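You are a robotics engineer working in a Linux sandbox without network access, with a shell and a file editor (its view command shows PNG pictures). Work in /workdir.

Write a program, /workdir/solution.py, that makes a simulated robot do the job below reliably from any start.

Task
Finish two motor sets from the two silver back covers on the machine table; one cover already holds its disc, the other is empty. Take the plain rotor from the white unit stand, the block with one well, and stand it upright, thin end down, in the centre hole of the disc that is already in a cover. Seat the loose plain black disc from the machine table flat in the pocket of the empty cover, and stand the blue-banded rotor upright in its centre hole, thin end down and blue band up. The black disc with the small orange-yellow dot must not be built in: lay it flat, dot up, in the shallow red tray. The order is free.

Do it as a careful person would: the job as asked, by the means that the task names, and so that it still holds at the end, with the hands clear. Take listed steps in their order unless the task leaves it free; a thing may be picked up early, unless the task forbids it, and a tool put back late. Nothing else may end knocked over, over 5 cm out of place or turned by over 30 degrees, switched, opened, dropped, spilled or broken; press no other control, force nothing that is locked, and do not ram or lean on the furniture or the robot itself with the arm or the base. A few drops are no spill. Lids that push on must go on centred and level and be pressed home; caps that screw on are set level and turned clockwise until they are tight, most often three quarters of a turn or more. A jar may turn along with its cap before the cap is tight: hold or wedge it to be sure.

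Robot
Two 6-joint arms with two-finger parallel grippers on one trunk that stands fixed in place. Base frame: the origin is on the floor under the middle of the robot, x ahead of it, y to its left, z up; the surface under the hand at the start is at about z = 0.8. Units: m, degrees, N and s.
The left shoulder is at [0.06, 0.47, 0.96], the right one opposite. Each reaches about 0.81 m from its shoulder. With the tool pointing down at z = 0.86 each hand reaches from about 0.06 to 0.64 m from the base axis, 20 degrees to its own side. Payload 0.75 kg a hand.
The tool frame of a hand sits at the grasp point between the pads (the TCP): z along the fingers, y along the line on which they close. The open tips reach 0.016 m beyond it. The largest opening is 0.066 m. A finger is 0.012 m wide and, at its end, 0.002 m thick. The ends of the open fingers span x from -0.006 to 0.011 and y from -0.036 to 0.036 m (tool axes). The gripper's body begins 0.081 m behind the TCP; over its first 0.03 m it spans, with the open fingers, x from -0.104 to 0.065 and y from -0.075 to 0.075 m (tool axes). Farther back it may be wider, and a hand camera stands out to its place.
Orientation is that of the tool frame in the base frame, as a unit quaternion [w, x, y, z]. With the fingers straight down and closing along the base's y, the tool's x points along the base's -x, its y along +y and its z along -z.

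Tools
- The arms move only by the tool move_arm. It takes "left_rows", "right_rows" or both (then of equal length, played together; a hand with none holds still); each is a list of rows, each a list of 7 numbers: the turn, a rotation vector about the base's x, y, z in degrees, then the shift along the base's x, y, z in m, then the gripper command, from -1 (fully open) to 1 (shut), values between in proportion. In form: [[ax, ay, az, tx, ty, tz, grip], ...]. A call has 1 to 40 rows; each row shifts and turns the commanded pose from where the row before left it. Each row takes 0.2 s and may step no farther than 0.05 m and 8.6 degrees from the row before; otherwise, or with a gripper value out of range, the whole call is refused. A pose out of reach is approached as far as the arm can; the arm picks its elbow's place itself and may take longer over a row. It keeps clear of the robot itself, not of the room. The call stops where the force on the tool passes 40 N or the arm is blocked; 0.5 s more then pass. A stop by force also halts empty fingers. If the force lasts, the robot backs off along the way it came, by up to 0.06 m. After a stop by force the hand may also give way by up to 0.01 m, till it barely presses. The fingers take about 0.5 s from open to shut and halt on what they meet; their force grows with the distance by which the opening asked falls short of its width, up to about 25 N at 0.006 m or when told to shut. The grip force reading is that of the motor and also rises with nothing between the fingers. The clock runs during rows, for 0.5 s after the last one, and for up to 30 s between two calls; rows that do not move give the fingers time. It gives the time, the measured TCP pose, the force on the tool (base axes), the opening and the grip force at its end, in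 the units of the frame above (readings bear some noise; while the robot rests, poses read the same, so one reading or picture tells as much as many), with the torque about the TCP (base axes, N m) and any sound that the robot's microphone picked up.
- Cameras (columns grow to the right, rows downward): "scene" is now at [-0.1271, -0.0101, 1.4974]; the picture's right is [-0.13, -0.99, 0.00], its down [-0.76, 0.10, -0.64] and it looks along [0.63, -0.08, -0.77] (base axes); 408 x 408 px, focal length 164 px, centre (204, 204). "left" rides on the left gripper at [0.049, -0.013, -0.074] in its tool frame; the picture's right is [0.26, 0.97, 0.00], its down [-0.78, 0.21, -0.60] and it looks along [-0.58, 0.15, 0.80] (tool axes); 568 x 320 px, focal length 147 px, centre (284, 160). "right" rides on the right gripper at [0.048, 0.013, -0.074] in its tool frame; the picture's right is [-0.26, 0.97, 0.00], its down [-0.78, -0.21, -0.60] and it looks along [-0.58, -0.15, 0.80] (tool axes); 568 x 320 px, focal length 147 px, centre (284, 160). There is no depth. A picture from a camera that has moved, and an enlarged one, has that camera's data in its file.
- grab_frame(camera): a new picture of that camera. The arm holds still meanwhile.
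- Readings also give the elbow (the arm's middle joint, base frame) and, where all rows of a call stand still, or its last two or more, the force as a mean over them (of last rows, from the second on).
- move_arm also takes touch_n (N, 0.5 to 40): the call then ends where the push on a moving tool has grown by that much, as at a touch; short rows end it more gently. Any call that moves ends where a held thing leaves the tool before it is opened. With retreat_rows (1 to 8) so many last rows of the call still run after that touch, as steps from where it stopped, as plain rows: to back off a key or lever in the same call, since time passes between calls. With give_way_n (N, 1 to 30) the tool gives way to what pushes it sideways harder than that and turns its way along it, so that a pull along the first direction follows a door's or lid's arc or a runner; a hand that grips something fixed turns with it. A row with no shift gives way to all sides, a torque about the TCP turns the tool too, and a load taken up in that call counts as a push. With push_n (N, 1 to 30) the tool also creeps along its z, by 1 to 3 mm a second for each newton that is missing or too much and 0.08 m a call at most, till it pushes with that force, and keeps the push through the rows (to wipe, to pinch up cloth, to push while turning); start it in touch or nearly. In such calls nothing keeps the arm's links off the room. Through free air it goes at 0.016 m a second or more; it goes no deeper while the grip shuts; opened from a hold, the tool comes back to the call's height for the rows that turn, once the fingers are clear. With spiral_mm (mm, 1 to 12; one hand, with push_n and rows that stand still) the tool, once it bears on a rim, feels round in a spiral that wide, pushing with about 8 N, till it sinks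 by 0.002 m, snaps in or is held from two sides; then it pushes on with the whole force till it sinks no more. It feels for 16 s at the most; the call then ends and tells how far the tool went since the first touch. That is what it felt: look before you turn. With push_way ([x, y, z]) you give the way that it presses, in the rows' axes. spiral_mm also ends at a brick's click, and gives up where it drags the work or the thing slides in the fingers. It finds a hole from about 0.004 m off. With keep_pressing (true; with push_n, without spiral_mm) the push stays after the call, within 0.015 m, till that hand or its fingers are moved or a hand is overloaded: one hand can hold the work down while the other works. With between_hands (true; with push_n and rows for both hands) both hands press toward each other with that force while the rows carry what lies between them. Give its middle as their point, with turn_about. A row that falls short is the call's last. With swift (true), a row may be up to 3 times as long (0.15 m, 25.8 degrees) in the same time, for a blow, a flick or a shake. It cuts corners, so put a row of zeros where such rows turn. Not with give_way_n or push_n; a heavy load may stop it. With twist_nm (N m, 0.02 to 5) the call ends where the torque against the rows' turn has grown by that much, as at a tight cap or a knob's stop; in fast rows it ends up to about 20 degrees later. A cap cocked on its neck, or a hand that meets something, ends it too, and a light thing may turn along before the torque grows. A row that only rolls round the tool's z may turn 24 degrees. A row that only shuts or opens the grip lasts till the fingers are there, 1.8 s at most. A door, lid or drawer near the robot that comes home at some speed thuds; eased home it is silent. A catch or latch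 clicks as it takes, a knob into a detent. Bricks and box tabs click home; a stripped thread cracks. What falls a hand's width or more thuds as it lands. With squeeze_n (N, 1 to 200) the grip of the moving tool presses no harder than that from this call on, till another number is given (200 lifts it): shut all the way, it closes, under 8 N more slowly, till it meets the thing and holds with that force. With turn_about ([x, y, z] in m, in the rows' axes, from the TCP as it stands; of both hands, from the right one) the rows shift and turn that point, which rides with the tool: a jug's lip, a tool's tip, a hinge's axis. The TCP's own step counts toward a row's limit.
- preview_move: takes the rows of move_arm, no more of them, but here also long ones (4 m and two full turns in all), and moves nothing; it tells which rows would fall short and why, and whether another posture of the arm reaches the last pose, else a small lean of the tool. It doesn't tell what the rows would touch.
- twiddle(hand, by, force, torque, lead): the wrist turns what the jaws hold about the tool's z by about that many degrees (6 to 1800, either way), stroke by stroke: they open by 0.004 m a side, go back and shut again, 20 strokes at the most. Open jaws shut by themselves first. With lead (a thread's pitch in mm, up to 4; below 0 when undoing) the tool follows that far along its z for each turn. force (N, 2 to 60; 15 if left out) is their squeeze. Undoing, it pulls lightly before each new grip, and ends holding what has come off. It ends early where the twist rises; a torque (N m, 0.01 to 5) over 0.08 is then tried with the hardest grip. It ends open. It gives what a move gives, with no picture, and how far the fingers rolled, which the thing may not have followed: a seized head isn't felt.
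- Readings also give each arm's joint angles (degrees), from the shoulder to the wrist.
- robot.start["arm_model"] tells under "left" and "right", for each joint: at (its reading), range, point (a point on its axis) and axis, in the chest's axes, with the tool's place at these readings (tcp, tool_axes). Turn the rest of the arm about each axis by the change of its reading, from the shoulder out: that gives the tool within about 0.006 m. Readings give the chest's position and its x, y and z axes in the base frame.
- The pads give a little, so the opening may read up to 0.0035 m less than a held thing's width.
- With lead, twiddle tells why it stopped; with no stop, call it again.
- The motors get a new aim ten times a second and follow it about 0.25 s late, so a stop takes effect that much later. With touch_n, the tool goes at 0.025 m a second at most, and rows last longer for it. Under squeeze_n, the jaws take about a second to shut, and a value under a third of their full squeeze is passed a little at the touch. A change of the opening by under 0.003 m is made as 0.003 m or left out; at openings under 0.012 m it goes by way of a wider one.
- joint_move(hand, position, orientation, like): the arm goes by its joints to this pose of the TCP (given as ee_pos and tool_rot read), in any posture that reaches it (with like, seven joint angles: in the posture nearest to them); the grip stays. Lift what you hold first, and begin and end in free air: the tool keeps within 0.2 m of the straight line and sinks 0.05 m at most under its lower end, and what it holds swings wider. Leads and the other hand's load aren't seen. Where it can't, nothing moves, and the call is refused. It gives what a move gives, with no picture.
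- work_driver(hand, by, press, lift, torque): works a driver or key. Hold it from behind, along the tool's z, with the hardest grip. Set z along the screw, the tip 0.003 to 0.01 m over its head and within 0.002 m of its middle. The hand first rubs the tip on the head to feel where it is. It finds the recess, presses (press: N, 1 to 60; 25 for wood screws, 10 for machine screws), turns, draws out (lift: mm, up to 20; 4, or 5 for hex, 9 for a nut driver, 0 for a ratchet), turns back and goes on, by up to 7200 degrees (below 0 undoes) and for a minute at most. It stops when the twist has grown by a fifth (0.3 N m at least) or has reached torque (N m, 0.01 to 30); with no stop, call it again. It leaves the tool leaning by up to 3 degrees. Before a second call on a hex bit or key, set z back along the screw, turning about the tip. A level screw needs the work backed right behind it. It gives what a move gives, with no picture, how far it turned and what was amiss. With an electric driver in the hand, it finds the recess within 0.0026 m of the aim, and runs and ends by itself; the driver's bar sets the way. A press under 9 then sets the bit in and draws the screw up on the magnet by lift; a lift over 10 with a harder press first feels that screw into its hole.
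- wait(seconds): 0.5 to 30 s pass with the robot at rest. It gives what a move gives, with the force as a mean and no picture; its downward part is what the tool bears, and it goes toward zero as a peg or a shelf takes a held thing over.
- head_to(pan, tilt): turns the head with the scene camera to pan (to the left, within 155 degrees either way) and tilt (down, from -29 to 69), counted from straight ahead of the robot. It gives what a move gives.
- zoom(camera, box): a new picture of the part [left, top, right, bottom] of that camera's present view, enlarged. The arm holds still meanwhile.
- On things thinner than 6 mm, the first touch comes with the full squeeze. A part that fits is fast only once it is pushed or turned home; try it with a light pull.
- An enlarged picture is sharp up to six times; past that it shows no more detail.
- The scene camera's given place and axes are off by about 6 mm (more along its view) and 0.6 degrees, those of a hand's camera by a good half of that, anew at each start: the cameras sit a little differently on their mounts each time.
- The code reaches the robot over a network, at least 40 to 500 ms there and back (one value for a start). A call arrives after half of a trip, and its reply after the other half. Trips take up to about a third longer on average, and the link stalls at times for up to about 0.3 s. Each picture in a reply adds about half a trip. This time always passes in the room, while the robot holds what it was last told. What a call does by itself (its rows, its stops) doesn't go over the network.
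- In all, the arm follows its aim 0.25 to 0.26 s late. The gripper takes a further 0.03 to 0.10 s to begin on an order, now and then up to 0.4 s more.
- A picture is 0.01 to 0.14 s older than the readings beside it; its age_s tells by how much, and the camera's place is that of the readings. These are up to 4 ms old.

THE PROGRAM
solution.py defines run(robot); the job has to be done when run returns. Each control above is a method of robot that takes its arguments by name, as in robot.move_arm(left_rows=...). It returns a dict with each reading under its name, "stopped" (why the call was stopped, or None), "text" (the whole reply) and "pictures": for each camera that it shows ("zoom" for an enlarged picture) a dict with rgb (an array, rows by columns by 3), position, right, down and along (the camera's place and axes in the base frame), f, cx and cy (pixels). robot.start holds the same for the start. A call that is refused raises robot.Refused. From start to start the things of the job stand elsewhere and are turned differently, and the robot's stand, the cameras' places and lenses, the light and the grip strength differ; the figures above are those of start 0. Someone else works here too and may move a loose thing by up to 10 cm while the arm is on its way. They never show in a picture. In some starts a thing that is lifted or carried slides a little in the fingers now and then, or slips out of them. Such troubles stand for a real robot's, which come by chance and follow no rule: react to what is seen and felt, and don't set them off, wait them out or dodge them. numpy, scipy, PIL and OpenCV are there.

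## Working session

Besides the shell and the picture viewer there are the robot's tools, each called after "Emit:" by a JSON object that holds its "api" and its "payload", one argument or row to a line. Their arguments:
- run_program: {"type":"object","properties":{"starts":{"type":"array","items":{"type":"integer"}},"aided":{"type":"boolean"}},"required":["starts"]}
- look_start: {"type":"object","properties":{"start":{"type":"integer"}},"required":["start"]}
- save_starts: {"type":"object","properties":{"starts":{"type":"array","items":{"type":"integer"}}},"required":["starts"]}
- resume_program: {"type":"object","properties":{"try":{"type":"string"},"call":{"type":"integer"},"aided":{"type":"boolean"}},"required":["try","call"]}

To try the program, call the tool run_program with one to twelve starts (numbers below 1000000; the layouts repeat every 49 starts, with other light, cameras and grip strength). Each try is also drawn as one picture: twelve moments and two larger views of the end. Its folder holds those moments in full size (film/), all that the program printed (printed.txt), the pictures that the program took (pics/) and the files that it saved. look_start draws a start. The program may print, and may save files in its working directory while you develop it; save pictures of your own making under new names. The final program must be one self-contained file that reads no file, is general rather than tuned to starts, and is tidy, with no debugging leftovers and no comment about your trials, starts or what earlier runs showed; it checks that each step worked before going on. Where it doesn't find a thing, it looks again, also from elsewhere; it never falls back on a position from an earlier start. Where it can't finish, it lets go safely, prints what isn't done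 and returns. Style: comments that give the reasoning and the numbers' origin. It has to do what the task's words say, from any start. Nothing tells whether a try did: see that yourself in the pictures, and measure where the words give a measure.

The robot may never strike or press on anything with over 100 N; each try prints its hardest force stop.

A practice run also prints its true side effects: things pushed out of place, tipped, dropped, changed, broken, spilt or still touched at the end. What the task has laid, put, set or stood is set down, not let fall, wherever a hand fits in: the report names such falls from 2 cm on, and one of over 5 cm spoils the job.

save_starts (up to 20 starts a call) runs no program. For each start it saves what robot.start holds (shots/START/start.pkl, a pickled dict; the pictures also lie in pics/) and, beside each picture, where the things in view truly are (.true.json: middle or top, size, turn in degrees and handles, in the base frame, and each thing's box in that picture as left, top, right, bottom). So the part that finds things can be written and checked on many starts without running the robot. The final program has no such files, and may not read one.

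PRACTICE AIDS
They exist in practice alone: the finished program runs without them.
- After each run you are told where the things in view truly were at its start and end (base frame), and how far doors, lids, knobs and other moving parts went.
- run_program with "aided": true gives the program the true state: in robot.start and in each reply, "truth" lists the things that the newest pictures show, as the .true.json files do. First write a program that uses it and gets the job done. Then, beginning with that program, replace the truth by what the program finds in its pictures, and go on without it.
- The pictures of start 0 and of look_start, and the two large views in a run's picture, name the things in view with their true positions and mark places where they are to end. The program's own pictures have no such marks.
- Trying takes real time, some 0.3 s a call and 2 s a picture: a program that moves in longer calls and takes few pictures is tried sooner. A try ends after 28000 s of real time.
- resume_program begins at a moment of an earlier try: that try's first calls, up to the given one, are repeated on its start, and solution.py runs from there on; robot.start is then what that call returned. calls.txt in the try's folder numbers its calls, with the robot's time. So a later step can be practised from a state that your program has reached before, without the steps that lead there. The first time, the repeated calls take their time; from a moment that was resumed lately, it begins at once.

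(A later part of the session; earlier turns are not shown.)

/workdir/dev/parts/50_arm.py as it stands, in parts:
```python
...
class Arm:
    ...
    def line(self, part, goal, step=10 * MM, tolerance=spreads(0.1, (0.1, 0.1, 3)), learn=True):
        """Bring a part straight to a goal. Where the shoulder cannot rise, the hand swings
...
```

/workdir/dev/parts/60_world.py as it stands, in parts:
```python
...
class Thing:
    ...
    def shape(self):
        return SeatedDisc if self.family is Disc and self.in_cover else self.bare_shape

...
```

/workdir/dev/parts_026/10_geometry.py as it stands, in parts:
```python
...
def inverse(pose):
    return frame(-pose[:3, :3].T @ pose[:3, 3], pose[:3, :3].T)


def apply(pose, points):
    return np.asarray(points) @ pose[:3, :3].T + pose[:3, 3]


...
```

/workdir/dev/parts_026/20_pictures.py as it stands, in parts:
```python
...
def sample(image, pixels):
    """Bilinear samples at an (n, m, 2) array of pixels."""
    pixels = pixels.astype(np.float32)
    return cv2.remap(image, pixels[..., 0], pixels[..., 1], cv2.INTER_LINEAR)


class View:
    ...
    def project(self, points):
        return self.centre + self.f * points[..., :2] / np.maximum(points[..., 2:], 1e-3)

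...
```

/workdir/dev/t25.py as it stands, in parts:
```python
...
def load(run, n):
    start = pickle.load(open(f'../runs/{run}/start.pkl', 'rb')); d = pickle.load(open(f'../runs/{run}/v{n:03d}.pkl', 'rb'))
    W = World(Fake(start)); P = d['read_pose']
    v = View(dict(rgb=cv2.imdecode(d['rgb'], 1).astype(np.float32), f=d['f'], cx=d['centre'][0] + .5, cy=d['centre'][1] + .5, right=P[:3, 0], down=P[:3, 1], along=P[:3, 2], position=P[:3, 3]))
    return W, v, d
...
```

```bash
cd /workdir/dev; cat parts/80_job.py; cat hooks.py x_scatter.py
```

```text
# ---------------------------------------------------------------- the job

class Job:
    """Takes, carries and sets down; every step is checked with a camera before the next."""

    ATTEMPTS, RETRIES, ROUNDS = 8, 5, 70    # grips on one thing, tries with one grip, steps in all
    # Places and headings of the left hand, mirrored for the right, that overlook half the table.
    LOOKOUTS = [((0.46, 0.24, 1.06), -50 * DEG), ((0.42, 0.12, 1.06), 0.0)]

    def __init__(self, robot):
        self.world = world = World(robot)
        self.planner, self.errors = Planner(world), (Trouble, robot.Refused)
        # What goes where, in this order: no rotor stands in the way of the first one, and the
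        # pocket is filled before the dotted disc passes over it and might fall in.
        self.anchors = {world.plain_rotor: world.built_in_disc, world.plain_disc: world.empty_cover,
                        world.dotted_disc: world.tray, world.blue_rotor: world.plain_disc}
        self.attempts, self.retries, self.searches = collections.Counter(), 0, 0
        self.relays = collections.Counter()     # tries left to take up a thing that fell into its berth

    def has_berth(self, thing):
        """Whether the place for a thing is known and, for the blue-banded rotor, built."""
        anchor = self.anchors[thing]
        return self.is_done(anchor) if anchor in self.anchors else anchor.is_known

    def is_done(self, thing):
        anchor = self.anchors[thing]
        if not thing.is_known or thing.holder or not self.has_berth(thing):
            return False
        pose = inverse(anchor.pose) @ thing.pose
        if anchor is self.world.tray:
            return Tray.holds(pose) and tilt_of(pose) < 4 * DEG
        if is_disc(thing):
            return thing.is_seated and thing.host is anchor
        foot = apply(pose, Rotor.FOOT * UP)
        return np.hypot(*foot[:2]) < 4 * MM and foot[2] < -15 * MM and tilt_of(pose) < 6 * DEG

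    def berth_of(self, thing):
        anchor = self.anchors[thing]
        if anchor is self.world.tray:
            places = apply(frame(axes=anchor.pose[:3, :3]), [(x * MM, y * MM, Tray.FLOOR + Disc.THICKNESS)
                                                             for x in (-22, 0, 22) for y in (-22, 0, 22)])
            return Berth(anchor, [frame(place, turn) for place in places for turn in HEADINGS], rise=45 * MM)
        if is_disc(thing):      # the pocket has no room for fingers, so they come to rest on its rim
            place, touching = (Cover.TOP - RIM_BELOW_TIPS + Disc.THICKNESS) * UP, (anchor,)
            return Berth(anchor, [frame(place, turn) for turn in HEADINGS], touching)
        place, touching = -(Cover.seat[2, 3] + Rotor.FOOT) * UP, (anchor, anchor.host)
        return Berth(anchor, [frame(place, turn) for turn in HEADINGS], touching, rise=45 * MM)

    def park(self, arm):
        """Beside the work, where the head sees past the arm."""
        place = 0.33, np.sign(arm.chain.shoulder[1]) * 0.44, 1.04
        if np.linalg.norm(arm.tool[:3, 3] - place) > 0.03:
            self.planner.travel(arm, frame(place, attitude(0, 0)))

    def make_way(self, arm):
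        for other in self.world.arms:
            if other is not arm:
                self.park(other)

    def take(self, thing, arm, grip, stance):
        world, part = self.world, inverse(grip)
        out = way_out(thing, thing.pose, thing.pose @ stance @ grip)

        def short_of_it(share, more=0.0):
            """The pose at which the thing would lie in a hand that is still on its way in."""
            return shifted(thing.pose, share * out + more * unit(out))

        arm.set_jaws(opening_for(thing))
        stands = [short_of_it(1, more) @ stance @ grip for more in (0.05, 0.025, 0)]
        self.planner.travel(arm, next((tool for tool in stands if arm.joints_for(tool) is not None), stands[-1]))
        world.measure_fingers(arm)
        world.confirm(arm, thing)
        world.look_round(arm, 2, thing)
        arm.line(part, short_of_it(1))
        world.confirm(arm, thing)
        arm.settle(part, short_of_it(1), spreads((1.5, 1.5, 3), (1.5, 1.5, 4)))
        out = way_out(thing, thing.pose, arm.tool)
        arm.line(part, short_of_it(0, 2 * MM), step=5 * MM)
        world.confirm(arm, thing)
        arm.settle(part, thing.pose, spreads((1.2, 1.2, 0.8) if is_disc(thing) else 2, (1.5, 1.5, 4)))
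        arm.set_jaws(0)
        # The jaws centre the thing. Its y is laid along them, as it can slide only across that.
        local = inverse(arm.tool) @ thing.pose
        across = unit(np.cross([0, 1, 0], local[:3, 2]))
        local = frame(local[:3, 3] * [1, 0, 1], np.c_[across, np.cross(local[:3, 2], across), local[:3, 2]])
        thing.put(arm.tool @ local, spreads((1, 0.5, 1), (1.5, 2, 0)), arm)
        arm.held, arm.held_width, self.retries = thing, 2 * thing.shape.RADIUS - 1.5 * MM, 0
        self.check_hold(arm)
        self.relays[thing] = 0

    def check_hold(self, arm):
        self.check_width(arm)
        self.world.confirm(arm, arm.held)

    def check_width(self, arm):
        """The pads give by up to 3.5 mm. A rotor that slides down is caught by its thin shaft."""
        thing, reading = arm.held, f"the fingers, which read {arm.opening / MM:.0f} mm"
        if abs(arm.opening - arm.held_width) < 4 * MM:
            return
        if not is_disc(thing) and arm.opening > 8 * MM:
            self.world.find_in_hand(arm)
            raise Trouble(f"the {thing.name} has slid in {reading}")
        if thing is self.world.dotted_disc and thing.place[2] > TABLE_Z + 25 * MM:
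            self.relays[thing] = 2      # even if it has landed in the tray, it is to be laid there
        if is_disc(thing):              # it may now hide the bearing
            self.world.empty_cover.bare_shape = Cover
        thing.lose()
        raise Trouble(f"the {thing.name} is not in {reading}")

    def lift(self, arm):
        """Straight up until the load is clear. Only a rotor in a hole has to keep its own line."""
        thing = arm.held
        if is_disc(thing) or tilt_of(thing.pose) > 25 * DEG:
            way, tolerance = UP, spreads((3, 3, 0.3), (1, 1, 3))
        else:
            way, tolerance = thing.pose[:3, 2], spreads(0.1, (0.1, 0.1, 3))
        goal = shifted(thing.pose, self.planner.rise_to_clear(thing) * way)
        for _ in range(3):
            if thing.place[2] > goal[2, 3] - 7 * MM:
                return
            arm.line(thing.local, goal, 4 * MM, tolerance)
        raise Trouble(f"the {thing.name} does not come up")

    def bring_over(self, arm, berth):
        """Carry the load to above a berth. Gives its pose there as a function of the height."""
        grip = inverse(arm.held.local)
        merit, choice = self.planner.best_choice(arm, arm.held, grip, berth)
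        if merit == -np.inf:
            raise Trouble(f"the {arm.side} hand cannot set the {arm.held.name} down there")
        self.planner.travel(arm, berth.pose(choice, berth.rise) @ grip)
        return functools.partial(berth.pose, choice)

    def set_down(self, arm, berth):
        world, thing, host = self.world, arm.held, berth.anchor.host or berth.anchor

        def look():
            self.check_hold(arm)
            return world.confirm(arm, host)

        self.lift(arm)
        self.check_hold(arm)
        goal = self.bring_over(arm, berth)
        look()
        world.look_round(arm, 2, host)
        if not is_disc(thing):
            self.insert(arm, berth.anchor, goal, look)
            self.let_go(arm, host.pose @ Rotor.on_foot, spreads(0.5, (0.7, 0.7, 0)), host)
            world.confirm(arm, host)
            if not world.look(arm, thing):
                thing.lose()
                raise Trouble(f"the {thing.name} is not seen upright in its cover")
            return
        arm.line(thing.local, goal(10 * MM))
        look()
        if host is world.tray:
            self.lower_disc(arm, goal, 4)
            self.let_go(arm, goal(0), spreads((4, 4, 1), (1, 1, 0)), host)
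            world.confirm(arm, thing)
        else:
            self.lower_disc(arm, goal, 0.8)
            self.let_go(arm, host.pose @ Cover.seat, spreads((1.5, 1.5, 0), 0), host)
            self.check_seat(arm, thing)

    def lower_disc(self, arm, goal, play):
        """Centre it to within the play (mm) for where it passes a pocket's rim, and bring it to rest."""
        part = arm.held.local
        arm.settle(part, shifted(goal(2 * MM), 3.5 * MM * arm.arc(part)), spreads((play, play, 2), (1.5, 1.5, 4)), 8)
        for below in (1.5, 4, 8):
            arm.dip(part, goal(-below * MM))
            if arm.held.place[2] < goal(1.2 * MM)[2, 3]:
                break

    def check_seat(self, arm, disc):
        """A disc that has caught on the pocket's rim slopes by 10 degrees and lies 5 mm too high."""
        world, cover = self.world, disc.host
        world.belief.loosen(disc.name, spreads((1.5, 1.5, 3), (6, 6, 0)))
        world.confirm(arm, cover)
        if not world.look(arm, disc):
            disc.lose()
            raise Trouble(f"the {disc.name} does not show in the pocket")
        if disc.local[2, 3] - Cover.seat[2, 3] < 2.5 * MM and tilt_of(disc.local) < 5 * DEG:
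            disc.is_seated, cover.bare_shape = True, Cover
            disc.put(cover.pose @ Cover.seat, spreads((1.5, 1.5, 0.2), (0.1, 0.1, 0)), host=cover)
            world.look(arm, cover)

    def push_home(self, disc):
        """Look closely at a disc that lies over the pocket. If it has caught on the rim, the shut
        fingertips push its high edge toward the middle, where it drops in."""
        cover, height = disc.host, Cover.TOP + 4 * MM

        def point_at(*places):
            arm, axes = self.planner.pointer(places, (disc, cover))
            self.make_way(arm)
            self.planner.travel(arm, frame(places[0], axes) @ inverse(Gripper.POINT))
            return arm, Gripper.POINT @ frame(axes=axes.T)

        arm, _ = point_at(cover.place + 75 * MM * UP)
        self.check_seat(arm, disc)
        if not disc.is_seated:
            high = -unit(disc.pose[:3, 2] * [1, 1, 0])
            start = (disc.place - cover.place) * [1, 1, 0] + (Disc.RADIUS + 12 * MM) * high + height * UP
            end = (Cover.POCKET - 3 * MM) * high + height * UP
            arm, tip = point_at(*(cover.place + place for place in (start + 30 * MM * UP, start, end)))
            self.world.confirm(arm, cover)
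            arm.set_jaws(0)
            arm.line(tip, frame(cover.place + start))
            arm.settle(tip, frame(cover.place + start), spreads((3, 3, 1), 5))
            arm.line(tip, frame(cover.place + end), step=2 * MM)
            arm.line(tip, frame(cover.place + 75 * MM * UP))
            arm.set_jaws(opening_for(disc))
            disc.put(cover.pose @ Cover.seat, spreads((1.5, 1.5, 0), 0), host=cover)
            self.check_seat(arm, disc)

    def insert(self, arm, disc, goal, look):
        """Put the rotor's foot through the disc and on into the bearing in the pocket's floor."""
        world, rotor, cover, depth = self.world, arm.held, disc.host, Cover.seat[2, 3]

        def foot_to(height, back=0.0):
            """The foot, and its goal at a height over the disc's face, or farther back on its arc."""
            foot = rotor.local @ Rotor.foot
            return foot, shifted(goal(depth + height) @ Rotor.foot, aside * [1, 1, 0] + back * arm.arc(foot))

        def height():
            return -arm.miss(arm.joints, *foot_to(0))[0][2]

        def look_twice():
            if not any([look(), world.look(None, cover)]):
                raise Trouble("no camera shows the hole")

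        def enters(level, back):
            """Line up for a hole's mouth and dip into it; whether the foot gets past."""
            arm.settle(*foot_to(level - 0.5 * MM, back), spreads((0.6, 0.6, 1.5), (1.5, 1.5, 5)))
            for below in (4.5, 6, 9):
                arm.dip(*foot_to(level - below * MM))
                if height() < level - 2.5 * MM:
                    return True
            return False

        # The hand's camera is unsure along its line of sight, which the head sees from the side.
        # If the foot still lands on the hub, the hole is felt for all round; the foot's chamfer
        # finds it from 1.5 mm off.
        for aside in np.vstack([0 * UP, 0 * UP, 2.3 * MM * circle(6)[[0, 3, 1, 4, 2, 5]]]):
            arm.line(*foot_to(6 * MM))
            look_twice()
            if enters(0, 3.5 * MM):
                break
        else:
            raise Trouble("the rotor does not go into the disc")
        # The disc has 2 mm of play and now goes along with the foot, but the bearing is in the
        # cover's middle. After a miss, the disc shows where the foot really is.
        aside = aside + cover.place - disc.place
        for around in np.vstack([0 * UP, 1.3 * MM * circle(4), 0 * UP]):
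            if enters(-Disc.THICKNESS, 4.5 * MM):
                break
            arm.line(*foot_to(-5 * MM))
            world.belief.loosen(disc.name, disc.sliding(1.5, 0))
            look_twice()
            aside = (rotor.pose @ Rotor.foot)[:3, 3] + cover.place - 2 * disc.place + around
        else:
            raise Trouble("the rotor does not go into the bearing")
        for _ in range(3):
            arm.line(*foot_to(-depth - 3 * MM), step=3 * MM, learn=False)
            if height() < -depth + 4 * MM:
                return
        raise Trouble("the rotor does not go home")

    def let_go(self, arm, pose, sigma, host=None):
        """Open and draw back; the thing should then be at this pose, give or take sigma."""
        thing, arm.held = arm.held, None
        thing.put(pose, sigma, host=host)
        arm.set_jaws(opening_for(thing))
        arm.shift(way_out(thing, pose, arm.tool) + (30 * MM * UP if is_disc(thing) else 0), step=5 * MM)

    def put_aside(self, arm):
        """Lay what a hand holds on a free place of the table. This has to work even unseen."""
        thing, berth = arm.held, self.planner.spare_berth(arm.held)
        self.lift(arm)
        goal = self.bring_over(arm, berth)
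        self.check_width(arm)
        self.world.look_round(arm, 2)
        arm.line(thing.local, goal(10 * MM))
        arm.line(thing.local, goal(-4 * MM), step=3 * MM, learn=False)
        self.let_go(arm, goal(0), spreads(0.5, 0.3))
        self.world.belief.loosen(thing.name, thing.sliding(5, 5))

    def withdraw(self, arm):
        """Open an empty hand and draw it off whatever it is near: along its fingers, or else up."""
        if arm.grip > 0.9:
            arm.set_jaws(min(arm.opening + 14 * MM, 66 * MM))
        for way in -arm.tool[:3, 2], UP:
            if self.planner.free_room(arm, arm.joints) < 10 * MM:
                with contextlib.suppress(Trouble):
                    arm.shift(52 * MM * way, step=5 * MM)

    def take_stock(self):
        """Clear the head's view and look at everything."""
        for arm in self.world.arms:
            self.withdraw(arm)
            self.park(arm)
            self.world.measure_fingers(arm)
        self.world.survey()

    def search_by_hand(self):
        """Look for what the head does not find from above either half of the table."""
        self.searches += 1
        for arm in self.world.arms:
            if len(self.world.known()) < len(self.world.things):
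                side = np.sign(arm.chain.shoulder[1])
                place, heading = self.LOOKOUTS[self.searches % len(self.LOOKOUTS)]
                self.planner.travel(arm, frame(np.multiply(place, (1, side, 1)), attitude(side * heading, 30 * DEG)))
                self.world.look_round(arm, 3)
                self.world.survey(arm, recheck=False)
                self.park(arm)

    def go_on_with(self, arm):
        """After trouble with a thing in the hand: find its berth again, or else lay it aside."""
        thing = arm.held
        self.check_width(arm)
        self.retries += 1
        self.lift(arm)
        for eye in arm, None:
            if not self.has_berth(thing):
                self.world.survey(eye, recheck=False)
        if self.has_berth(thing) and self.retries < self.RETRIES:
            self.set_down(arm, self.berth_of(thing))
        else:
            self.put_aside(arm)

    def move(self, thing):
        """Bring a thing to its berth, or to where the other hand reaches it."""
        self.attempts[thing] += 1
        self.relays[thing] -= 1
        if thing.in_cover and thing.host is self.anchors[thing] and np.hypot(*thing.local[:2, 3]) < Cover.POCKET:
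            return self.push_home(thing)
        berth = self.berth_of(thing)
        direct = self.planner.transfer(thing, berth)
        plan = direct or self.planner.transfer(thing, self.planner.spare_berth(thing))
        if not plan:
            raise Trouble(f"no hand can take the {thing.name}")
        arm = plan[0]
        self.make_way(arm)
        self.take(thing, *plan)
        if direct:
            self.set_down(arm, berth)
        else:
            self.put_aside(arm)

    def run(self):
        """Work until a look from the head shows all done, or nothing is left to try."""
        world, in_doubt = self.world, True
        for _ in range(self.ROUNDS):
            try:
                laden = next((arm for arm in world.arms if arm.held), None)
                if laden:
                    self.go_on_with(laden)
                    continue
                if in_doubt:
                    self.take_stock()
                ready = [thing for thing in self.anchors if thing.is_known and self.has_berth(thing)
                         and (self.relays[thing] > 0 or not self.is_done(thing)) and self.attempts[thing] < self.ATTEMPTS]
                if len(world.known()) < len(world.things) and self.searches < (1 if ready else 4):
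                    self.search_by_hand()
                elif ready:
                    self.move(min(ready, key=lambda thing: self.attempts[thing] // 3))
                elif in_doubt:
                    break
                in_doubt = not ready
            except self.errors as trouble:
                print(trouble)
                in_doubt = True

    def wind_up(self):
        """Leave nothing in the hands and say what is missing. A load that cannot be laid aside
        is lowered where it is, until it meets something."""
        for arm in self.world.arms:
            if arm.held:
                with contextlib.suppress(*self.errors):
                    self.put_aside(arm)
            if arm.held:
                with contextlib.suppress(*self.errors):
                    arm.shift((TABLE_Z - arm.held.lowest) * UP, step=3 * MM, learn=False)
                with contextlib.suppress(*self.errors):
                    self.let_go(arm, arm.held.pose, spreads(5, 5))
        for thing, anchor in self.anchors.items():
            if not self.is_done(thing):
                print(f"Not done: the {thing.name} is not seen in place in the {anchor.name}.")


def run(robot):
    job = Job(robot)
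    try:
        job.run()
    finally:
        job.wind_up()


# ================================================================ development only
import pickle, time, traceback, os
np.set_printoptions(suppress=True, linewidth=220, precision=1)
_LOG = None; _STATE = dict(truth=[], clock=0, n=0, calls=0); _U = np.repeat([MM, DEG], 3)
def _log(*a): print('%6.1f c%-3d' % (_STATE['clock'], _STATE['calls']), *a, file=_LOG, flush=True)
_NAMES = {'stand': 'white unit stand', 'tray': 'red reject tray', 'filled cover': 'back cover', 'empty cover': 'back cover', 'built-in disc': 'inertia disc',
          'plain disc': 'inertia disc', 'dotted disc': 'test disc', 'plain rotor': 'rotor', 'blue-banded rotor': 'blue banded rotor'}
_OFF = {'stand': .034, 'tray': .015, 'filled cover': .012, 'empty cover': .012, 'built-in disc': -.0045, 'plain disc': -.0045, 'dotted disc': -.0032, 'plain rotor': .013, 'blue-banded rotor': .013}
def _err(thing):
    c = apply(thing.pose, _OFF[thing.name] * UP)
    T = [x for x in _STATE['truth'] if x['name'] == _NAMES[thing.name] and 'centre' in x]
    if not T: return 'at %s tilt %.1f' % (c * 1e3, tilt_of(thing.pose) / DEG)
    k = min(T, key=lambda x: np.linalg.norm(x['centre'] - c))
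    return 'err %s tilt %.1f/%s true %s' % ((c - k['centre']) * 1e3, tilt_of(thing.pose) / DEG, k.get('tilt'), k['centre'])
class _Robot:
    def __init__(s, r): s.r = r; s.start = r.start; s.Refused = r.Refused
    def __getattr__(s, name):
        def call(**kw):
            r = getattr(s.r, name)(**kw); _STATE['calls'] += 1
            if 'truth' in r and r.get('pictures'):
                new = [x for x in r['truth'] if 'centre' in x]
                twin = lambda x, y: x['name'] == y['name'] and (x['name'] not in ('back cover', 'inertia disc') or np.linalg.norm(np.subtract(x['centre'], y['centre'])) < 0.06)
                _STATE['truth'] = [x for x in _STATE['truth'] if not any(twin(x, y) for y in new)] + new
            _STATE['clock'] = r.get('clock', _STATE['clock']); _STATE['last'] = r
            return r
        return call
_best_fit = best_fit
def best_fit(view, outline_at, pose, spread, *a):
    f = _best_fit(view, outline_at, pose, spread, *a); _STATE['fit'] = (f, outline_at, pose, spread); return f
_measure = World.measure
def _m(self, view, eye, thing):
    t = time.process_time(); r = _measure(self, view, eye, thing); f, outline_at, pose, spread = _STATE['fit']; _STATE['n'] += 1
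    _log('  v%03d' % _STATE['n'], eye.name, thing.name, 'HELD' if thing.holder else '', 'ok' if r else 'FAIL', 'f%d' % view.f,
         f and 'sup %.2f n %d sur %.1f' % (f.support, f.count, f.surprise), _err(thing), '%.1fs' % (time.process_time() - t))
    if eye.arm or thing.holder:
        im = np.clip(view.rgb, 0, 255).astype(np.uint8).copy()
        for P, c in ((pose, (0, 255, 0)), (f and f.pose, (255, 0, 0))):
            if P is not None:
                for p in in_picture(view, outline_at(P), P)[1]: im[int(round(p[1])), int(round(p[0]))] = c
        cv2.imwrite('v%03d.png' % _STATE['n'], im[:, :, ::-1])
    if eye.arm or thing.holder or _STATE.get('saved') is not view or not r:
        _STATE['saved'] = view
        pickle.dump(dict(rgb=cv2.imencode('.png', np.clip(view.rgb, 0, 255).astype(np.uint8))[1], f=view.f, centre=view.centre, hidden=np.packbits(view.hidden), pose=pose, spread=spread, shape=thing.shape.__name__, name=thing.name, held=bool(thing.holder),
                     screens=self.screens(thing), fit=f and f.pose, ok=bool(r), eye=eye.name, read_pose=view.read_pose, truth=_STATE['truth'], joints=eye.arm and eye.arm.joints), open('v%03d.pkl' % _STATE['n'], 'wb'))
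    return r
World.measure = _m
def _wrap(cls, name, after=None, before=None):
    old = getattr(cls, name)
    def new(self, *a, **k):
        if before: _log(before(self, *a, **k))
        r = old(self, *a, **k)
        if after: _log(after(self, r, *a, **k))
        return r
    setattr(cls, name, new)
_wrap(World, 'find', lambda s, r, v, e, t: 'find %s %s' % (t.name, 'MISSING' if t.base is None else '%s %s' % (t.shape.__name__, _err(t))))
_wrap(World, 'measure_fingers', lambda s, r, a: 'fingers %s %s %s' % (a.side, a in s.measured, s.belief[a.keys[2]] / _U))
def _F(s): return np.array(_STATE['last'][s.side + '_ft_force']).round().astype(int)
_wrap(Arm, 'line', lambda s, r, p, g, *a, **k: ' line miss %s F %s over %.1f' % (-s.miss(s.joints, p, g)[0][:5] / _U[:5], _F(s), s.overload(s.joints)))
_wrap(Arm, 'edge_toward', lambda s, r, p, g, *a, **k: ' edge miss %s F %s' % (-s.miss(s.joints, p, g)[0][:5] / _U[:5], _F(s)))
_wrap(Arm, 'dip', lambda s, r, p, g: ' dip miss %s F %s' % (-s.miss(s.joints, p, g)[0][:5] / _U[:5], _F(s)))
_wrap(Planner, 'relieve', lambda s, r, a: ' relieved q %s over %.1f limit %.1f' % (a.joints / DEG, a.overload(a.joints), a.limit))
_follow = Arm.follow; _MOVES = []
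def _f(self, path, learn=True):
    before = self.joints.copy(); full = np.vstack([before, path]); way = np.tanh((full[-1] - full[-2]) / (0.01 * DEG)); aim = self.chain.solve(shifted(self.chain.pose(self.aim(full[-1], way)), self.bias[:3]) @ frame(axes=rot(self.bias[3:])))
    _follow(self, path, learn)
    _MOVES.append(dict(side=self.side, mass=self.held.shape.MASS if self.held else 0, path=full, way=way, aim=aim, after=self.joints.copy(), F=_STATE['last'][self.side + '_ft_force'], learn=learn, call=_STATE['calls']))
    pickle.dump(_MOVES, open('moves.pkl', 'wb'))
Arm.follow = _f
_wrap(Arm, 'set_jaws', lambda s, r, o: ' jaws %.0f -> %.1f' % (o / MM, s.opening / MM))
_wrap(Planner, 'travel', lambda s, r, a, g: ' travel %s to %s miss %s q %s zero %s' % (a.side, g[:3, 3] * 1e3, twist_between(g, a.tool) / _U, a.joints / DEG, a.belief[a.keys[0]] / DEG))
_wrap(Job, 'take', lambda s, r, t, a, g, st: 'taken; grip error %s' % (twist_between(g, inverse(t.local)) / _U), lambda s, t, a, g, st: 'TAKE %s %s lean %.0f' % (t.name, a.side, np.arccos(-g[2, 2]) / DEG))
_wrap(Job, 'set_down', None, lambda s, a, b: 'SET %s' % a.held.name)
_wrap(Job, 'check_seat', lambda s, r, a, d: 'seat %s %s' % (d.is_seated, d.local[:3, 3] / MM))
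_wrap(Job, 'push_home', None, lambda s, d: 'PUSH')
_wrap(Job, 'put_aside', None, lambda s, a: 'ASIDE %s' % a.held.name)
_wrap(Job, 'take_stock', lambda s, r: 'STOCK done %s' % [int(s.is_done(t)) for t in s.anchors])
_wrap(Job, 'search_by_hand', None, lambda s: 'SEARCH')
_print = print
def print(*a, **k):
    _print(*a, **k)
    if 'file' not in k: _log('PRINT', *a)
_run = run
def run(robot):
    global _LOG
    _LOG = open('log.txt', 'w'); t = time.time(); pickle.dump(robot.start, open('start.pkl', 'wb'))
    try: _run(_Robot(robot))
    except Exception: _log(traceback.format_exc()); _print('CRASH', traceback.format_exc().splitlines()[-1])
    _log('END real %.0f cpu %.0f' % (time.time() - t, time.process_time()))
_wrap(World, 'find_in_hand', lambda s, r, a: 'INHAND %s local %s %s' % (a.held.name, a.held.local[:3, 3] / MM, _err(a.held)))
def _scatter(self):
    world = self.world; self.take_stock(); rng = np.random.default_rng(int(world.arms[0].robot.start['left_ee_pos'][0] * 1e5))
    for k in range(8):
        thing = (world.plain_rotor, world.blue_rotor)[k % 2]
        try:
            if any(a.held for a in world.arms): self.put_aside(next(a for a in world.arms if a.held))
            if not thing.is_known: continue
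            for tries in range(60):
                pose = frame((world.stand.place[0] + rng.uniform(-.15, .02), world.stand.place[1] + rng.uniform(-.38, .35), 0), rot(rng.uniform(0, 2 * np.pi) * UP)) @ Rotor.resting
                pts = apply(pose, Rotor.surface()) - world.stand.place
                if not world.is_free(thing, pose, 8 * MM) or pts[:, 0].max() > .05 or pts[:, 1].min() < -.43 or (pts + world.stand.place)[:, 0].min() < .28: continue
                berth = Berth(None, [pose]); plan = self.planner.transfer(thing, berth)
                if plan: break
            if not plan: _log('NOPLAN'); continue
            self.planner.spare_berth = lambda t: berth
            self.make_way(plan[0]); self.take(thing, *plan); self.put_aside(plan[0]); self.take_stock()
        except self.errors as e:
            print(e)
            if not any(a.held for a in world.arms): self.take_stock()
    del self.planner.spare_berth
    _orig_run(self)
_orig_run = Job.run
Job.run = _scatter
```

```bash
cd /workdir/dev; cat lg.sh st.sh; ./st.sh 029; grep -n "PRINT\|TAKE\|ASIDE\|relieved" ../runs/029_start2/log.txt | head -70 | cut -c1-220
```

```text
#!/bin/bash
# lg.sh RUN_startS [from] [to]
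cat /workdir/runs/$1/log.txt | sed 's/  */ /g; s/\[ /[/g; s/ \]/]/g; s/blue-banded/blue/; s/ true \[[^]]*\]//; s/\.\([] ]\)/\1/g; s/ [0-9.]*s$//' | cut -c1-170 | sed -n "${2:-1},${3:-\$}p"
#!/bin/bash
# st.sh RUN : one line of events per start
for d in /workdir/runs/$1_start*; do r=$(basename $d); echo "$r: $(./lg.sh $r | awk '/TAKE/{printf " T:%s%s/%s%s", substr($4,1,1), substr($5,1,1), substr($6,1,1), $8} /SET/{printf " S"} / dip /{printf "."} /PUSH/{printf " PUSH"} /ASIDE/{printf " ASIDE"} /SEARCH/{printf " SEARCH"} /INHAND/{printf " INHAND"} /STOCK/{printf " |"} /MISSING/{printf " miss:%s",$4} /PRINT/{printf " !"} /Traceback/{printf " CRASH"}')"; done
029_start1:  | T:pr/r55 ASIDE | T:br/r55 ASIDE | T:br/r60 ASIDE | T:pr/r60 ASIDE | T:br/r75 ASIDE | T:pr/r65 ASIDE | T:br/r75 ASIDE | | T:pr/r50 S ! S ! S ! S ! S ! ASIDE ! ASIDE ! ASIDE ! ASIDE ! ASIDE ! ASIDE ! ASIDE ! ASIDE ! ASIDE ! ASIDE ! ASIDE ! ASIDE ! ASIDE ! ASIDE ! ASIDE ! ASIDE ! ASIDE ! ASIDE ! ASIDE ! ASIDE ! ASIDE ! ASIDE ! ASIDE ! ASIDE ! ASIDE ! ASIDE ! ASIDE ! ASIDE ! ASIDE ! ASIDE ! ASIDE ! ASIDE ! ASIDE ! ASIDE ! ASIDE ! ASIDE ! ASIDE ! ASIDE ! ASIDE ! ASIDE ! ASIDE ! ASIDE ! ASIDE ! ASIDE ! ASIDE ! ASIDE ! ASIDE ! ASIDE ! ASIDE ! ASIDE ! ASIDE ! ASIDE ! ASIDE ! ASIDE ! ASIDE ! ASIDE ! ASIDE ! ASIDE ! ASIDE ! ASIDE ! ASIDE ! ASIDE ! ASIDE ! ASIDE ! ASIDE ! ASIDE ! ! ! !
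029_start2:  | T:pr/l55 ASIDE | T:br/r55 ASIDE ! ASIDE ! ASIDE ! ASIDE ! ASIDE ! ASIDE ! ASIDE ! ASIDE ! ASIDE ! ASIDE ! ASIDE ! ! ! ! ! ! ! ! ! ! ! ! ! ! ! ! ! ! ASIDE ! ASIDE ! ASIDE ! ASIDE ! ASIDE ! ! ! ! ! ! ! ! ! ! ! ! ! ! ! ! ! ! ! ! ! ! ! ! ASIDE ! ASIDE ! ASIDE | T:pr/l60 S.. T:pd/r15 S. T:dd/r35 S ! ! | ! | ! | T:br/r60 S... ! | ! | ! | ! | ! | !
029_start3:  | T:pr/r65 ASIDE | T:br/r60 ! | T:pr/l90 ! | T:br/r65 ASIDE | T:pr/l110 ASIDE | T:br/r75 ASIDE ! ASIDE ! | T:br/r55 ASIDE | | T:pr/l55 S.. T:pd/r5 S. T:dd/r15 S. T:br/r55 S.. |
029_start4:  | T:pr/l55 ASIDE | T:br/r55 ASIDE | T:pr/l60 ASIDE ! ASIDE ! miss:plain | T:br/l55 ASIDE miss:plain | T:br/l55 ASIDE miss:plain | miss:plain | SEARCH miss:plain T:pr/l50 ! miss:plain | T:pd/r15 S. T:dd/r35 S ! ! miss:plain | T:dd/r35 S. T:br/l50 S ! ! miss:plain | T:br/l50 S.. SEARCH | ! | ! | ! | ! | ! | ! | ! | !
15:  10.4 c11  TAKE plain rotor left lean 55
30:  50.1 c22  ASIDE plain rotor
32:  59.2 c24   relieved q [ 56.1  40.2  77.6 -51.7  90.8  78.8] over -0.3 limit 10.7
52:  84.2 c38  TAKE blue-banded rotor right lean 55
66: 109.0 c49  ASIDE blue-banded rotor
67: 113.6 c50  PRINT the right arm stopped: stopped in row 14 (right hand): the force on the tool passed its limit at 40 N (the readings are from after the stop); the commanded pose is now the measured one
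68: 113.6 c50  ASIDE blue-banded rotor
70: 119.7 c52   relieved q [ 17.3  64.3  41.2  56.8 125.   19.5] over 0.9 limit 10.7
71: 123.8 c53  PRINT the right arm stopped: stopped in row 4 (right hand): the force on the tool passed its limit at 40 N (the readings are from after the stop); the commanded pose is now the measured one
72: 123.8 c53  ASIDE blue-banded rotor
73: 123.8 c53   relieved q [ 17.4  64.3  41.5  55.9 124.8  19.2] over 0.9 limit 10.7
74: 128.0 c54  PRINT the right arm stopped: stopped in row 3 (right hand): the force on the tool passed its limit at 40 N (the readings are from after the stop); the commanded pose is now the measured one
75: 128.0 c54  ASIDE blue-banded rotor
76: 128.0 c54   relieved q [ 17.4  64.4  41.7  55.3 124.6  19.1] over 0.9 limit 10.7
77: 132.1 c55  PRINT the right arm stopped: stopped in row 4 (right hand): the force on the tool passed its limit at 40 N (the readings are from after the stop); the commanded pose is now the measured one
78: 132.1 c55  ASIDE blue-banded rotor
79: 132.1 c55   relieved q [ 17.4  64.4  42.2  54.7 124.4  18.9] over 0.9 limit 10.7
80: 136.3 c56  PRINT the right arm stopped: stopped in row 3 (right hand): the force on the tool passed its limit at 40 N (the readings are from after the stop); the commanded pose is now the measured one
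81: 136.3 c56  ASIDE blue-banded rotor
82: 136.3 c56   relieved q [ 17.4  64.3  42.7  53.7 124.1  18.5] over 0.9 limit 10.7
83: 140.4 c57  PRINT the right arm stopped: stopped in row 3 (right hand): the force on the tool passed its limit at 40 N (the readings are from after the stop); the commanded pose is now the measured one
84: 140.4 c57  ASIDE blue-banded rotor
85: 140.4 c57   relieved q [ 17.4  64.3  43.2  53.  123.8  18.3] over 0.8 limit 10.7
86: 144.5 c58  PRINT the right arm stopped: stopped in row 4 (right hand): the force on the tool passed its limit at 40 N (the readings are from after the stop); the commanded pose is now the measured one
87: 144.5 c72  ASIDE blue-banded rotor
88: 152.7 c73   relieved q [ 17.4  64.4  43.9  56.5 123.4  18.4] over 0.8 limit 10.7
89: 157.1 c74  PRINT the right arm stopped: stopped in row 4 (right hand): the force on the tool passed its limit at 40 N (the readings are from after the stop); the commanded pose is now the measured one
90: 157.1 c88  ASIDE blue-banded rotor
91: 157.1 c88   relieved q [ 17.4  64.4  44.2  55.8 123.3  18.3] over 0.8 limit 10.7
92: 167.9 c89  PRINT the right arm stopped: stopped in row 4 (right hand): the force on the tool passed its limit at 40 N (the readings are from after the stop); the commanded pose is now the measured one
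94: 170.0 c104 ASIDE blue-banded rotor
95: 170.0 c104  relieved q [ 17.9  64.8  42.   55.1 124.9  21. ] over 0.9 limit 10.7
96: 181.0 c105 PRINT the right arm stopped: stopped in row 4 (right hand): the force on the tool passed its limit at 40 N (the readings are from after the stop); the commanded pose is now the measured one
97: 181.0 c119 ASIDE blue-banded rotor
98: 181.0 c119  relieved q [ 17.8  64.7  42.6  54.5 124.6  20.8] over 0.8 limit 10.7
99: 191.9 c120 PRINT the right arm stopped: stopped in row 4 (right hand): the force on the tool passed its limit at 40 N (the readings are from after the stop); the commanded pose is now the measured one
103: 196.9 c123 PRINT the blue-banded rotor does not come up
104: 198.4 c124 PRINT the right arm stopped: stopped in row 4 (right hand): the force on the tool passed its limit at 40 N (the readings are from after the stop); the commanded pose is now the measured one
107: 203.5 c127 PRINT the right arm stopped: stopped in row 5 (right hand): the force on the tool passed its limit at 40 N (the readings are from after the stop); the commanded pose is now the measured one
110: 208.8 c130 PRINT the right arm stopped: stopped in row 6 (right hand): the force on the tool passed its limit at 40 N (the readings are from after the stop); the commanded pose is now the measured one
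114: 213.6 c133 PRINT the blue-banded rotor does not come up
118: 218.7 c136 PRINT the blue-banded rotor does not come up
119: 221.3 c137 PRINT the right arm stopped: stopped in row 7 (right hand): the force on the tool passed its limit at 40 N (the readings are from after the stop); the commanded pose is now the measured one
123: 226.1 c140 PRINT the blue-banded rotor does not come up
125: 228.9 c142 PRINT the right arm stopped: stopped in row 3 (right hand): the force on the tool passed its limit at 40 N (the readings are from after the stop); the commanded pose is now the measured one
129: 233.8 c145 PRINT the blue-banded rotor does not come up
133: 240.6 c148 PRINT the blue-banded rotor does not come up
137: 247.5 c151 PRINT the blue-banded rotor does not come up
141: 254.3 c154 PRINT the blue-banded rotor does not come up
145: 260.9 c157 PRINT the blue-banded rotor does not come up
149: 266.8 c160 PRINT the blue-banded rotor does not come up
153: 272.7 c163 PRINT the blue-banded rotor does not come up
157: 278.7 c166 PRINT the blue-banded rotor does not come up
159: 280.7 c181 ASIDE blue-banded rotor
160: 280.7 c181  relieved q [ 21.7  63.5  43.9  52.8 124.2  23.1] over 0.8 limit 10.7
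161: 291.7 c182 PRINT the right arm stopped: stopped in row 4 (right hand): the force on the tool passed its limit at 40 N (the readings are from after the stop); the commanded pose is now the measured one
163: 293.9 c197 ASIDE blue-banded rotor
164: 293.9 c197  relieved q [ 22.   63.7  43.2  52.2 125.1  23.8] over 0.8 limit 10.7
165: 305.3 c198 PRINT the right arm stopped: stopped in row 4 (right hand): the force on the tool passed its limit at 40 N (the readings are from after the stop); the commanded pose is now the measured one
166: 305.3 c212 ASIDE blue-banded rotor
167: 313.6 c213  relieved q [ 22.1  63.5  44.2  55.6 124.7  23.7] over 0.8 limit 10.7
168: 318.0 c214 PRINT the right arm stopped: stopped in row 4 (right hand): the force on the tool passed its limit at 40 N (the readings are from after the stop); the commanded pose is now the measured one
169: 318.0 c228 ASIDE blue-banded rotor
170: 318.0 c228  relieved q [ 22.   63.5  44.4  55.  124.5  23.6] over 0.8 limit 10.7
171: 329.4 c229 PRINT the right arm stopped: stopped in row 5 (right hand): the force on the tool passed its limit at 40 N (the readings are from after the stop); the commanded pose is now the measured one
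173: 331.4 c244 ASIDE blue-banded rotor
174: 331.4 c244  relieved q [ 22.5  63.7  44.2  53.  125.   24.4] over 0.8 limit 10.7
175: 342.5 c245 PRINT the right arm stopped: stopped in row 4 (right hand): the force on the tool passed its limit at 40 N (the readings are from after the stop); the commanded pose is now the measured one
179: 347.6 c248 PRINT the blue-banded rotor does not come up
180: 349.0 c249 PRINT the right arm stopped: stopped in row 3 (right hand): the force on the tool passed its limit at 40 N (the readings are from after the stop); the commanded pose is now the measured one
```

```bash
cd /workdir/dev; cat lib.py off.py t25.py; grep -h "relieved" ../runs/026_start*/log.txt | awk '{print}' | grep -v "over -[1-9]" | cut -c1-120 | head -50
```

```text
import glob,pickle,time,sys
exec(''.join(open(f).read() for f in sorted(glob.glob('/workdir/dev/parts/*.py'))))
np.set_printoptions(suppress=True,linewidth=220,precision=2)
from lib import *
class Fake:
    def __init__(s,start): s.start=start
def pano(D):
    n=D['n'];t=D['tiles'];w=D['pic'];parts=[]
    for z in t:
        u=int(round(204-z['cx']/6));v=int(round(204-z['cy']/6))
        parts.append(z['rgb']*w['rgb'][v:v+68,u:u+68].mean()/z['rgb'].mean())
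    return View({**t[0],'rgb':np.vstack([np.hstack(parts[k:k+n[0]]) for k in range(0,len(parts),n[0])]).astype(np.float32)})
def overlay(view,items,scale=1):
    im=np.clip(view.rgb,0,255).astype(np.uint8).copy()
    if scale!=1: im=cv2.resize(im,None,fx=scale,fy=scale,interpolation=cv2.INTER_CUBIC)
    for pix,c in items:
        for p in pix: cv2.circle(im,tuple(np.rint((p+.5)*scale-.5).astype(int).tolist()),1,c,-1)
    return im
if __name__=='__main__':
  for run in sys.argv[1:]:
    D=pickle.load(open(f'../runs/{run}/data.pkl','rb'));v=pano(D);W=World(Fake(D['start']));eye=W.eyes[None];items=[]
    for th in (W.stand,W.tray,W.filled_cover,W.empty_cover,W.plain_disc,W.blue_rotor,W.plain_rotor):
        t=time.time();c=W.sweep(v,eye,th.shape);print(th.name,'%.1f s'%(time.time()-t))
        for p in c[:4]:
            th.put(p,np.zeros(6));th.put(p,th.sliding(5,6));pose_of,_,sp=W.expect(eye,th)
            f=best_fit(v,W.outline_of(th),pose_of(),sp)
            if f:
                P=eye.pose@f.pose;print('   ',p[:3,3]*1e3,P[:3,3]*1e3,'sup %.2f sur %.1f'%(f.support,f.surprise),'%.1f'%(time.time()-t))
                if f.support>.5: items.append((in_picture(v,W.outline_of(th)(f.pose),f.pose)[1],(255,0,255)))
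        th.base=None
    cv2.imwrite('/tmp/a.png',overlay(v,items)[:,:,::-1])
from lib import *
from off import Fake, overlay
def load(run, n):
    start = pickle.load(open(f'../runs/{run}/start.pkl', 'rb')); d = pickle.load(open(f'../runs/{run}/v{n:03d}.pkl', 'rb'))
    W = World(Fake(start)); P = d['read_pose']
    v = View(dict(rgb=cv2.imdecode(d['rgb'], 1).astype(np.float32), f=d['f'], cx=d['centre'][0] + .5, cy=d['centre'][1] + .5, right=P[:3, 0], down=P[:3, 1], along=P[:3, 2], position=P[:3, 3]))
    return W, v, d
if __name__ == '__main__':
    W, v, d = load(sys.argv[1], int(sys.argv[2])); eye = W.eyes[None]
    for th in W.things:
        t = time.time(); W.find(v, eye, th); print(th.name, th.place * 1e3 if th.is_known else None, '%.1fs' % (time.time() - t))
    th = W.plain_rotor
    if th.is_known: th.lose()
    items = []
    for p in W.sweep(v, eye, Rotor):
        th.put(p, spreads(.3, .2)); W.belief.loosen(th.name, th.sliding(8, 6)); pose_of, _, sp = W.expect(eye, th); sc = W.screens(th)
        f = best_fit(v, lambda pose: th.shape.edges(pose, sc), pose_of(), sp, th.shape.misfit)
        print(p[:3, 3] * 1e3, p[:3, 2], W.is_free(th, p, -8 * MM), f and (round(f.support, 2), round(f.surprise, 1)))
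        items.append((in_picture(v, Rotor.edges(inverse(eye.pose) @ p), inverse(eye.pose) @ p)[1], (255, 0, 255)))
    cv2.imwrite('/tmp/m.png', overlay(v, items)[:, :, ::-1])
  45.5 c24   relieved q [ 28.8  20.2  91.5  49.9  43.9 -77.2] over -0.6 limit 10.7
 178.9 c114  relieved q [ 70.6  59.9  37.6 -14.8  55.1  34.5] over -0.2 limit 10.7
 220.8 c140  relieved q [ 27.3  58.6  41.9  10.3 123.5  30.7] over 0.7 limit 10.7
 227.7 c143  relieved q [ 27.4  57.5  47.   -0.8 125.1  27.5] over 0.5 limit 10.7
  55.6 c28   relieved q [ 57.8  34.4  75.1 -39.6  85.3  84.2] over -0.3 limit 10.7
 187.2 c122  relieved q [ 68.8  47.3  61.  -19.3  40.7  37.1] over -0.9 limit 10.7
 227.8 c148  relieved q [ 67.7  50.7  46.9 -30.   62.7  64.4] over -0.8 limit 10.7
 272.1 c173  relieved q [ 23.4  56.6  37.8 -11.1  62.7  30.3] over -0.4 limit 10.7
 305.0 c195  relieved q [ 25.2  51.5  60.5  -6.4 122.9  28.2] over -0.2 limit 10.7
  49.9 c24   relieved q [ 28.5  35.9  78.3  49.4  83.  -74.3] over -0.2 limit 10.7
 226.7 c149  relieved q [ 24.3  58.1  40.7  -0.4 124.4  29.5] over 0.8 limit 10.7
 233.1 c152  relieved q [ 24.7  57.   45.    1.7 124.7  25.4] over 0.6 limit 10.7
  58.1 c27   relieved q [ 28.9  21.   90.6  49.3  43.9 -74.5] over -0.5 limit 10.7
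 215.1 c122  relieved q [ 31.5  48.   62.6  -0.5 120.5  36.3] over -0.3 limit 10.7
  55.4 c29   relieved q [ 30.8  28.6  85.2  56.9  65.8 -84.7] over -0.3 limit 10.7
 303.8 c200  relieved q [ 23.2  46.   61.   -1.5 119.1  27.2] over -0.3 limit 10.7
 408.9 c286  relieved q [  20.4   35.8   85.    74.1   78.6 -110.8] over -0.2 limit 10.7
 464.7 c333  relieved q [  24.6   27.    97.3   86.7   49.2 -114.9] over -0.3 limit 10.7
  59.5 c29   relieved q [ 59.   36.7  76.1 -40.2  88.6  71. ] over -0.4 limit 10.7
 201.2 c121  relieved q [17.4 39.4 73.4 13.7 94.6 18.9] over -0.5 limit 10.7
  53.9 c28   relieved q [ 29.   35.4  79.2  48.7  82.5 -80.6] over -0.3 limit 10.7
 224.3 c145  relieved q [ 25.6  54.2  49.5  -1.9 124.4  26.1] over 0.3 limit 10.7
  56.5 c28   relieved q [ 55.7  24.5  85.3 -53.2  53.6  80.2] over -0.2 limit 10.7
 226.0 c143  relieved q [ 27.6  57.2  46.    1.7 124.3  29.2] over 0.5 limit 10.7
 236.8 c146  relieved q [ 34.   35.5  80.7  53.8  80.3 -69. ] over -0.3 limit 10.7
```

```bash
cd /workdir/dev; for r in ../runs/02[4568]_start* ../runs/029_start2; do n=$(basename $r); echo "$n $(./lg.sh $n | awk '/TAKE blue/{f=1; printf "[%s %s] ", $6,$8} f&&/taken/{g=1} g&&/ line /{printf " L%s", $NF} g&&/PRINT/{printf " !"} g&&/relieved/{sub(/.*relieved/,""); printf "%s\n", $0; exit}')"; done; ./lg.sh 029_start2 52 70
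```

```text
024_start10 [right 55]  L0.5 q [25.9 51.7 61 -4.2 123.8 26] over -0.3 limit 10.7
024_start7 [right 65]  L1.6 q [24 54.4 63.5 -33.7 124.6 23.4] over 0.2 limit 10.2
024_start8 [right 60]  L0.3 q [25.8 47.6 62 0.1 117 26] over -0.2 limit 10.7
024_start9 [right 55]  L0.5 q [25.8 50.4 60.8 0.4 122.9 25.4] over -0.2 limit 10.7
025_start11 [right 65]  L1.0 q [23.9 53.5 51.9 -1.7 123.6 27.3] over 0.2 limit 10.7
025_start12 [right 55]  ! ![right 60]  L-3.0 L-2.9 L-0.3 q [24.8 40.4 70 13.4 97.4 22.9] over -0.3 limit 10.7
025_start13 [right 55]  L-0.2 q [19.2 43.3 68.2 9.3 100.5 20.9] over -0.2 limit 10.7
025_start14 [right 55]  L0.5 q [27 50.2 61.4 -1.9 121.9 27.1] over -0.3 limit 10.7
025_start15 [right 60]  L0.9 q [31.2 54.6 60.3 -36.5 122.8 31.9] over -0.0 limit 10.7
025_start8 [right 60]  L0.3 q [25.9 47.6 61.9 -0.4 116.8 26.1] over -0.2 limit 10.7
026_start16 [right 55]  L1.0 q [27.3 58.6 41.9 10.3 123.5 30.7] over 0.7 limit 10.7
026_start17 [right 55]  L0.5 q [25.2 51.5 60.5 -6.4 122.9 28.2] over -0.2 limit 10.7
026_start18 [right 65]  L1.2 q [24.3 58.1 40.7 -0.4 124.4 29.5] over 0.8 limit 10.7
026_start19 [right 65]  L0.6 q [31.5 48 62.6 -0.5 120.5 36.3] over -0.3 limit 10.7
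026_start20 [right 60]  L0.3 q [23.2 46 61 -1.5 119.1 27.2] over -0.3 limit 10.7
026_start21 [right 60]  L-0.5 q [17.4 39.4 73.4 13.7 94.6 18.9] over -0.5 limit 10.7
026_start22 [right 65]  L1.1 q [25.6 54.2 49.5 -1.9 124.4 26.1] over 0.3 limit 10.7
026_start23 [right 55]  L1.0 q [27.6 57.2 46 1.7 124.3 29.2] over 0.5 limit 10.7
028_start20 
028_start22 [right 65]  L1.1 q [25.7 54.6 63.4 -38.1 124.7 25.4] over -0.2 limit 10.7
028_start5 [right 60]  L0.9 q [17.6 54.6 62.3 -36 124.3 15.5] over -0.2 limit 10.7
029_start2 [right 55]  ! L1.2 q [17.3 64.3 41.2 56.8 125 19.5] over 0.9 limit 10.7
 84.2 c38 TAKE blue rotor right lean 55
 89.8 c39 jaws 54 -> 54.0
 98.3 c40 travel right to [494.2 -300.4 914.5] miss [-0.8 0.8 0.2 -0 0.1 -0.1] q [17.3 52.7 40.4 11.4 120.3 20] zero [0 0 0 0 0 0]
 98.3 c40 fingers right True [-2.5 -0.1 -2.2 0.2 0 -0.2]
 98.3 c41 v018 right blue rotor ok f204 sup 0.70 n 132 sur 1.7 err [-1.1 3.7 -0] tilt 90.0/90
 98.3 c42 v019 right empty cover ok f544 sup 0.81 n 21 sur 2.2 err [2.9 5.2 -0] tilt 0.1/0
 98.3 c43 v020 right plain disc ok f356 sup 0.97 n 74 sur 1.7 err [3.6 4.1 0.6] tilt 0.0/0
 102.8 c44 line miss [0.3 0.7 1.6 0 -0.3] F [-2 1 -2] over -2.0
 102.8 c45 v021 right blue rotor ok f242 sup 0.76 n 138 sur 1.5 err [7.6 7.5 -0.1] tilt 90.0/90
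 106.6 c46 line miss [-0.5 -0.5 -1.3 -0 0.5] F [1 0 -2] over -1.9
 106.6 c47 v022 right blue rotor ok f166 sup 0.69 n 117 sur 1.2 err [8 7.3 -0.1] tilt 90.0/90
 109.0 c48 jaws 0 -> 39.3
 109.0 c49 v023 right blue rotor HELD ok f158 sup 0.72 n 102 sur 0.7 err [8 7.4 -0.3] tilt 90.2/90
 109.0 c49 taken; grip error [-1.5 0.1 -0.8 -0.1 0.2 -0]
 109.0 c49 ASIDE blue rotor
 113.6 c50 PRINT the right arm stopped: stopped in row 14 (right hand): the force on the tool passed its limit at 40 N (the readings are from after the stop); the command
 113.6 c50 ASIDE blue rotor
 115.6 c51 line miss [-1.2 -0.7 -5.6 -0 0.9] F [-13 -5 -10] over 1.2
 119.7 c52 relieved q [17.3 64.3 41.2 56.8 125 19.5] over 0.9 limit 10.7
```

```bash
cd /workdir/dev; ls ../shots | head -60 | tr '\n' ' '; cat > t27.py <<'EOF'
from t25 import *
ims=[]
for run in ('029_start2','029_start4','026_start21','026_start17'):
    W,v,d=load(run,1); eye=W.eyes[None]
    # top-down map 1 mm/px /2
    xs=np.arange(0.9,0.15,-0.002); ys=np.arange(0.7,-0.7,-0.002)
    P=np.stack(np.broadcast_arrays(xs[:,None],ys[None,:],0.8),-1)
    pix=v.project(apply(inverse(eye.pose),P.reshape(-1,3))).reshape(*P.shape[:2],2)
    im=np.clip(sample(v.rgb,pix),0,255).astype(np.uint8).copy()
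    for x in (0.25,0.3,0.35,0.5): cv2.line(im,(0,int((0.9-x)/.002)),(30,int((0.9-x)/.002)),(255,0,255),1); cv2.putText(im,str(x),(32,int((0.9-x)/.002)),0,.35,(255,0,255))
    for y in (-.4,-.2,0,.2,.4): cv2.line(im,(int((0.7-y)/.002),360),(int((0.7-y)/.002),375),(255,0,255),1)
    st=[t for t in d['truth'] if t['name']=='white unit stand'][0]['centre']; cv2.putText(im,run+' '+str(st),(5,15),0,.5,(255,0,255))
    ims.append(im)
cv2.imwrite('/tmp/m.png',np.vstack([np.hstack(ims[:2]),np.hstack(ims[2:])])[:,:,::-1])
EOF
python t27.py
```

```text
0 1 10 11 12 13 14 15 16 17 18 19 2 20 21 22 23 24 25 26 27 28 29 3 30 31 32 33 34 35 36 37 38 39 4 5 6 7 8 9 
```

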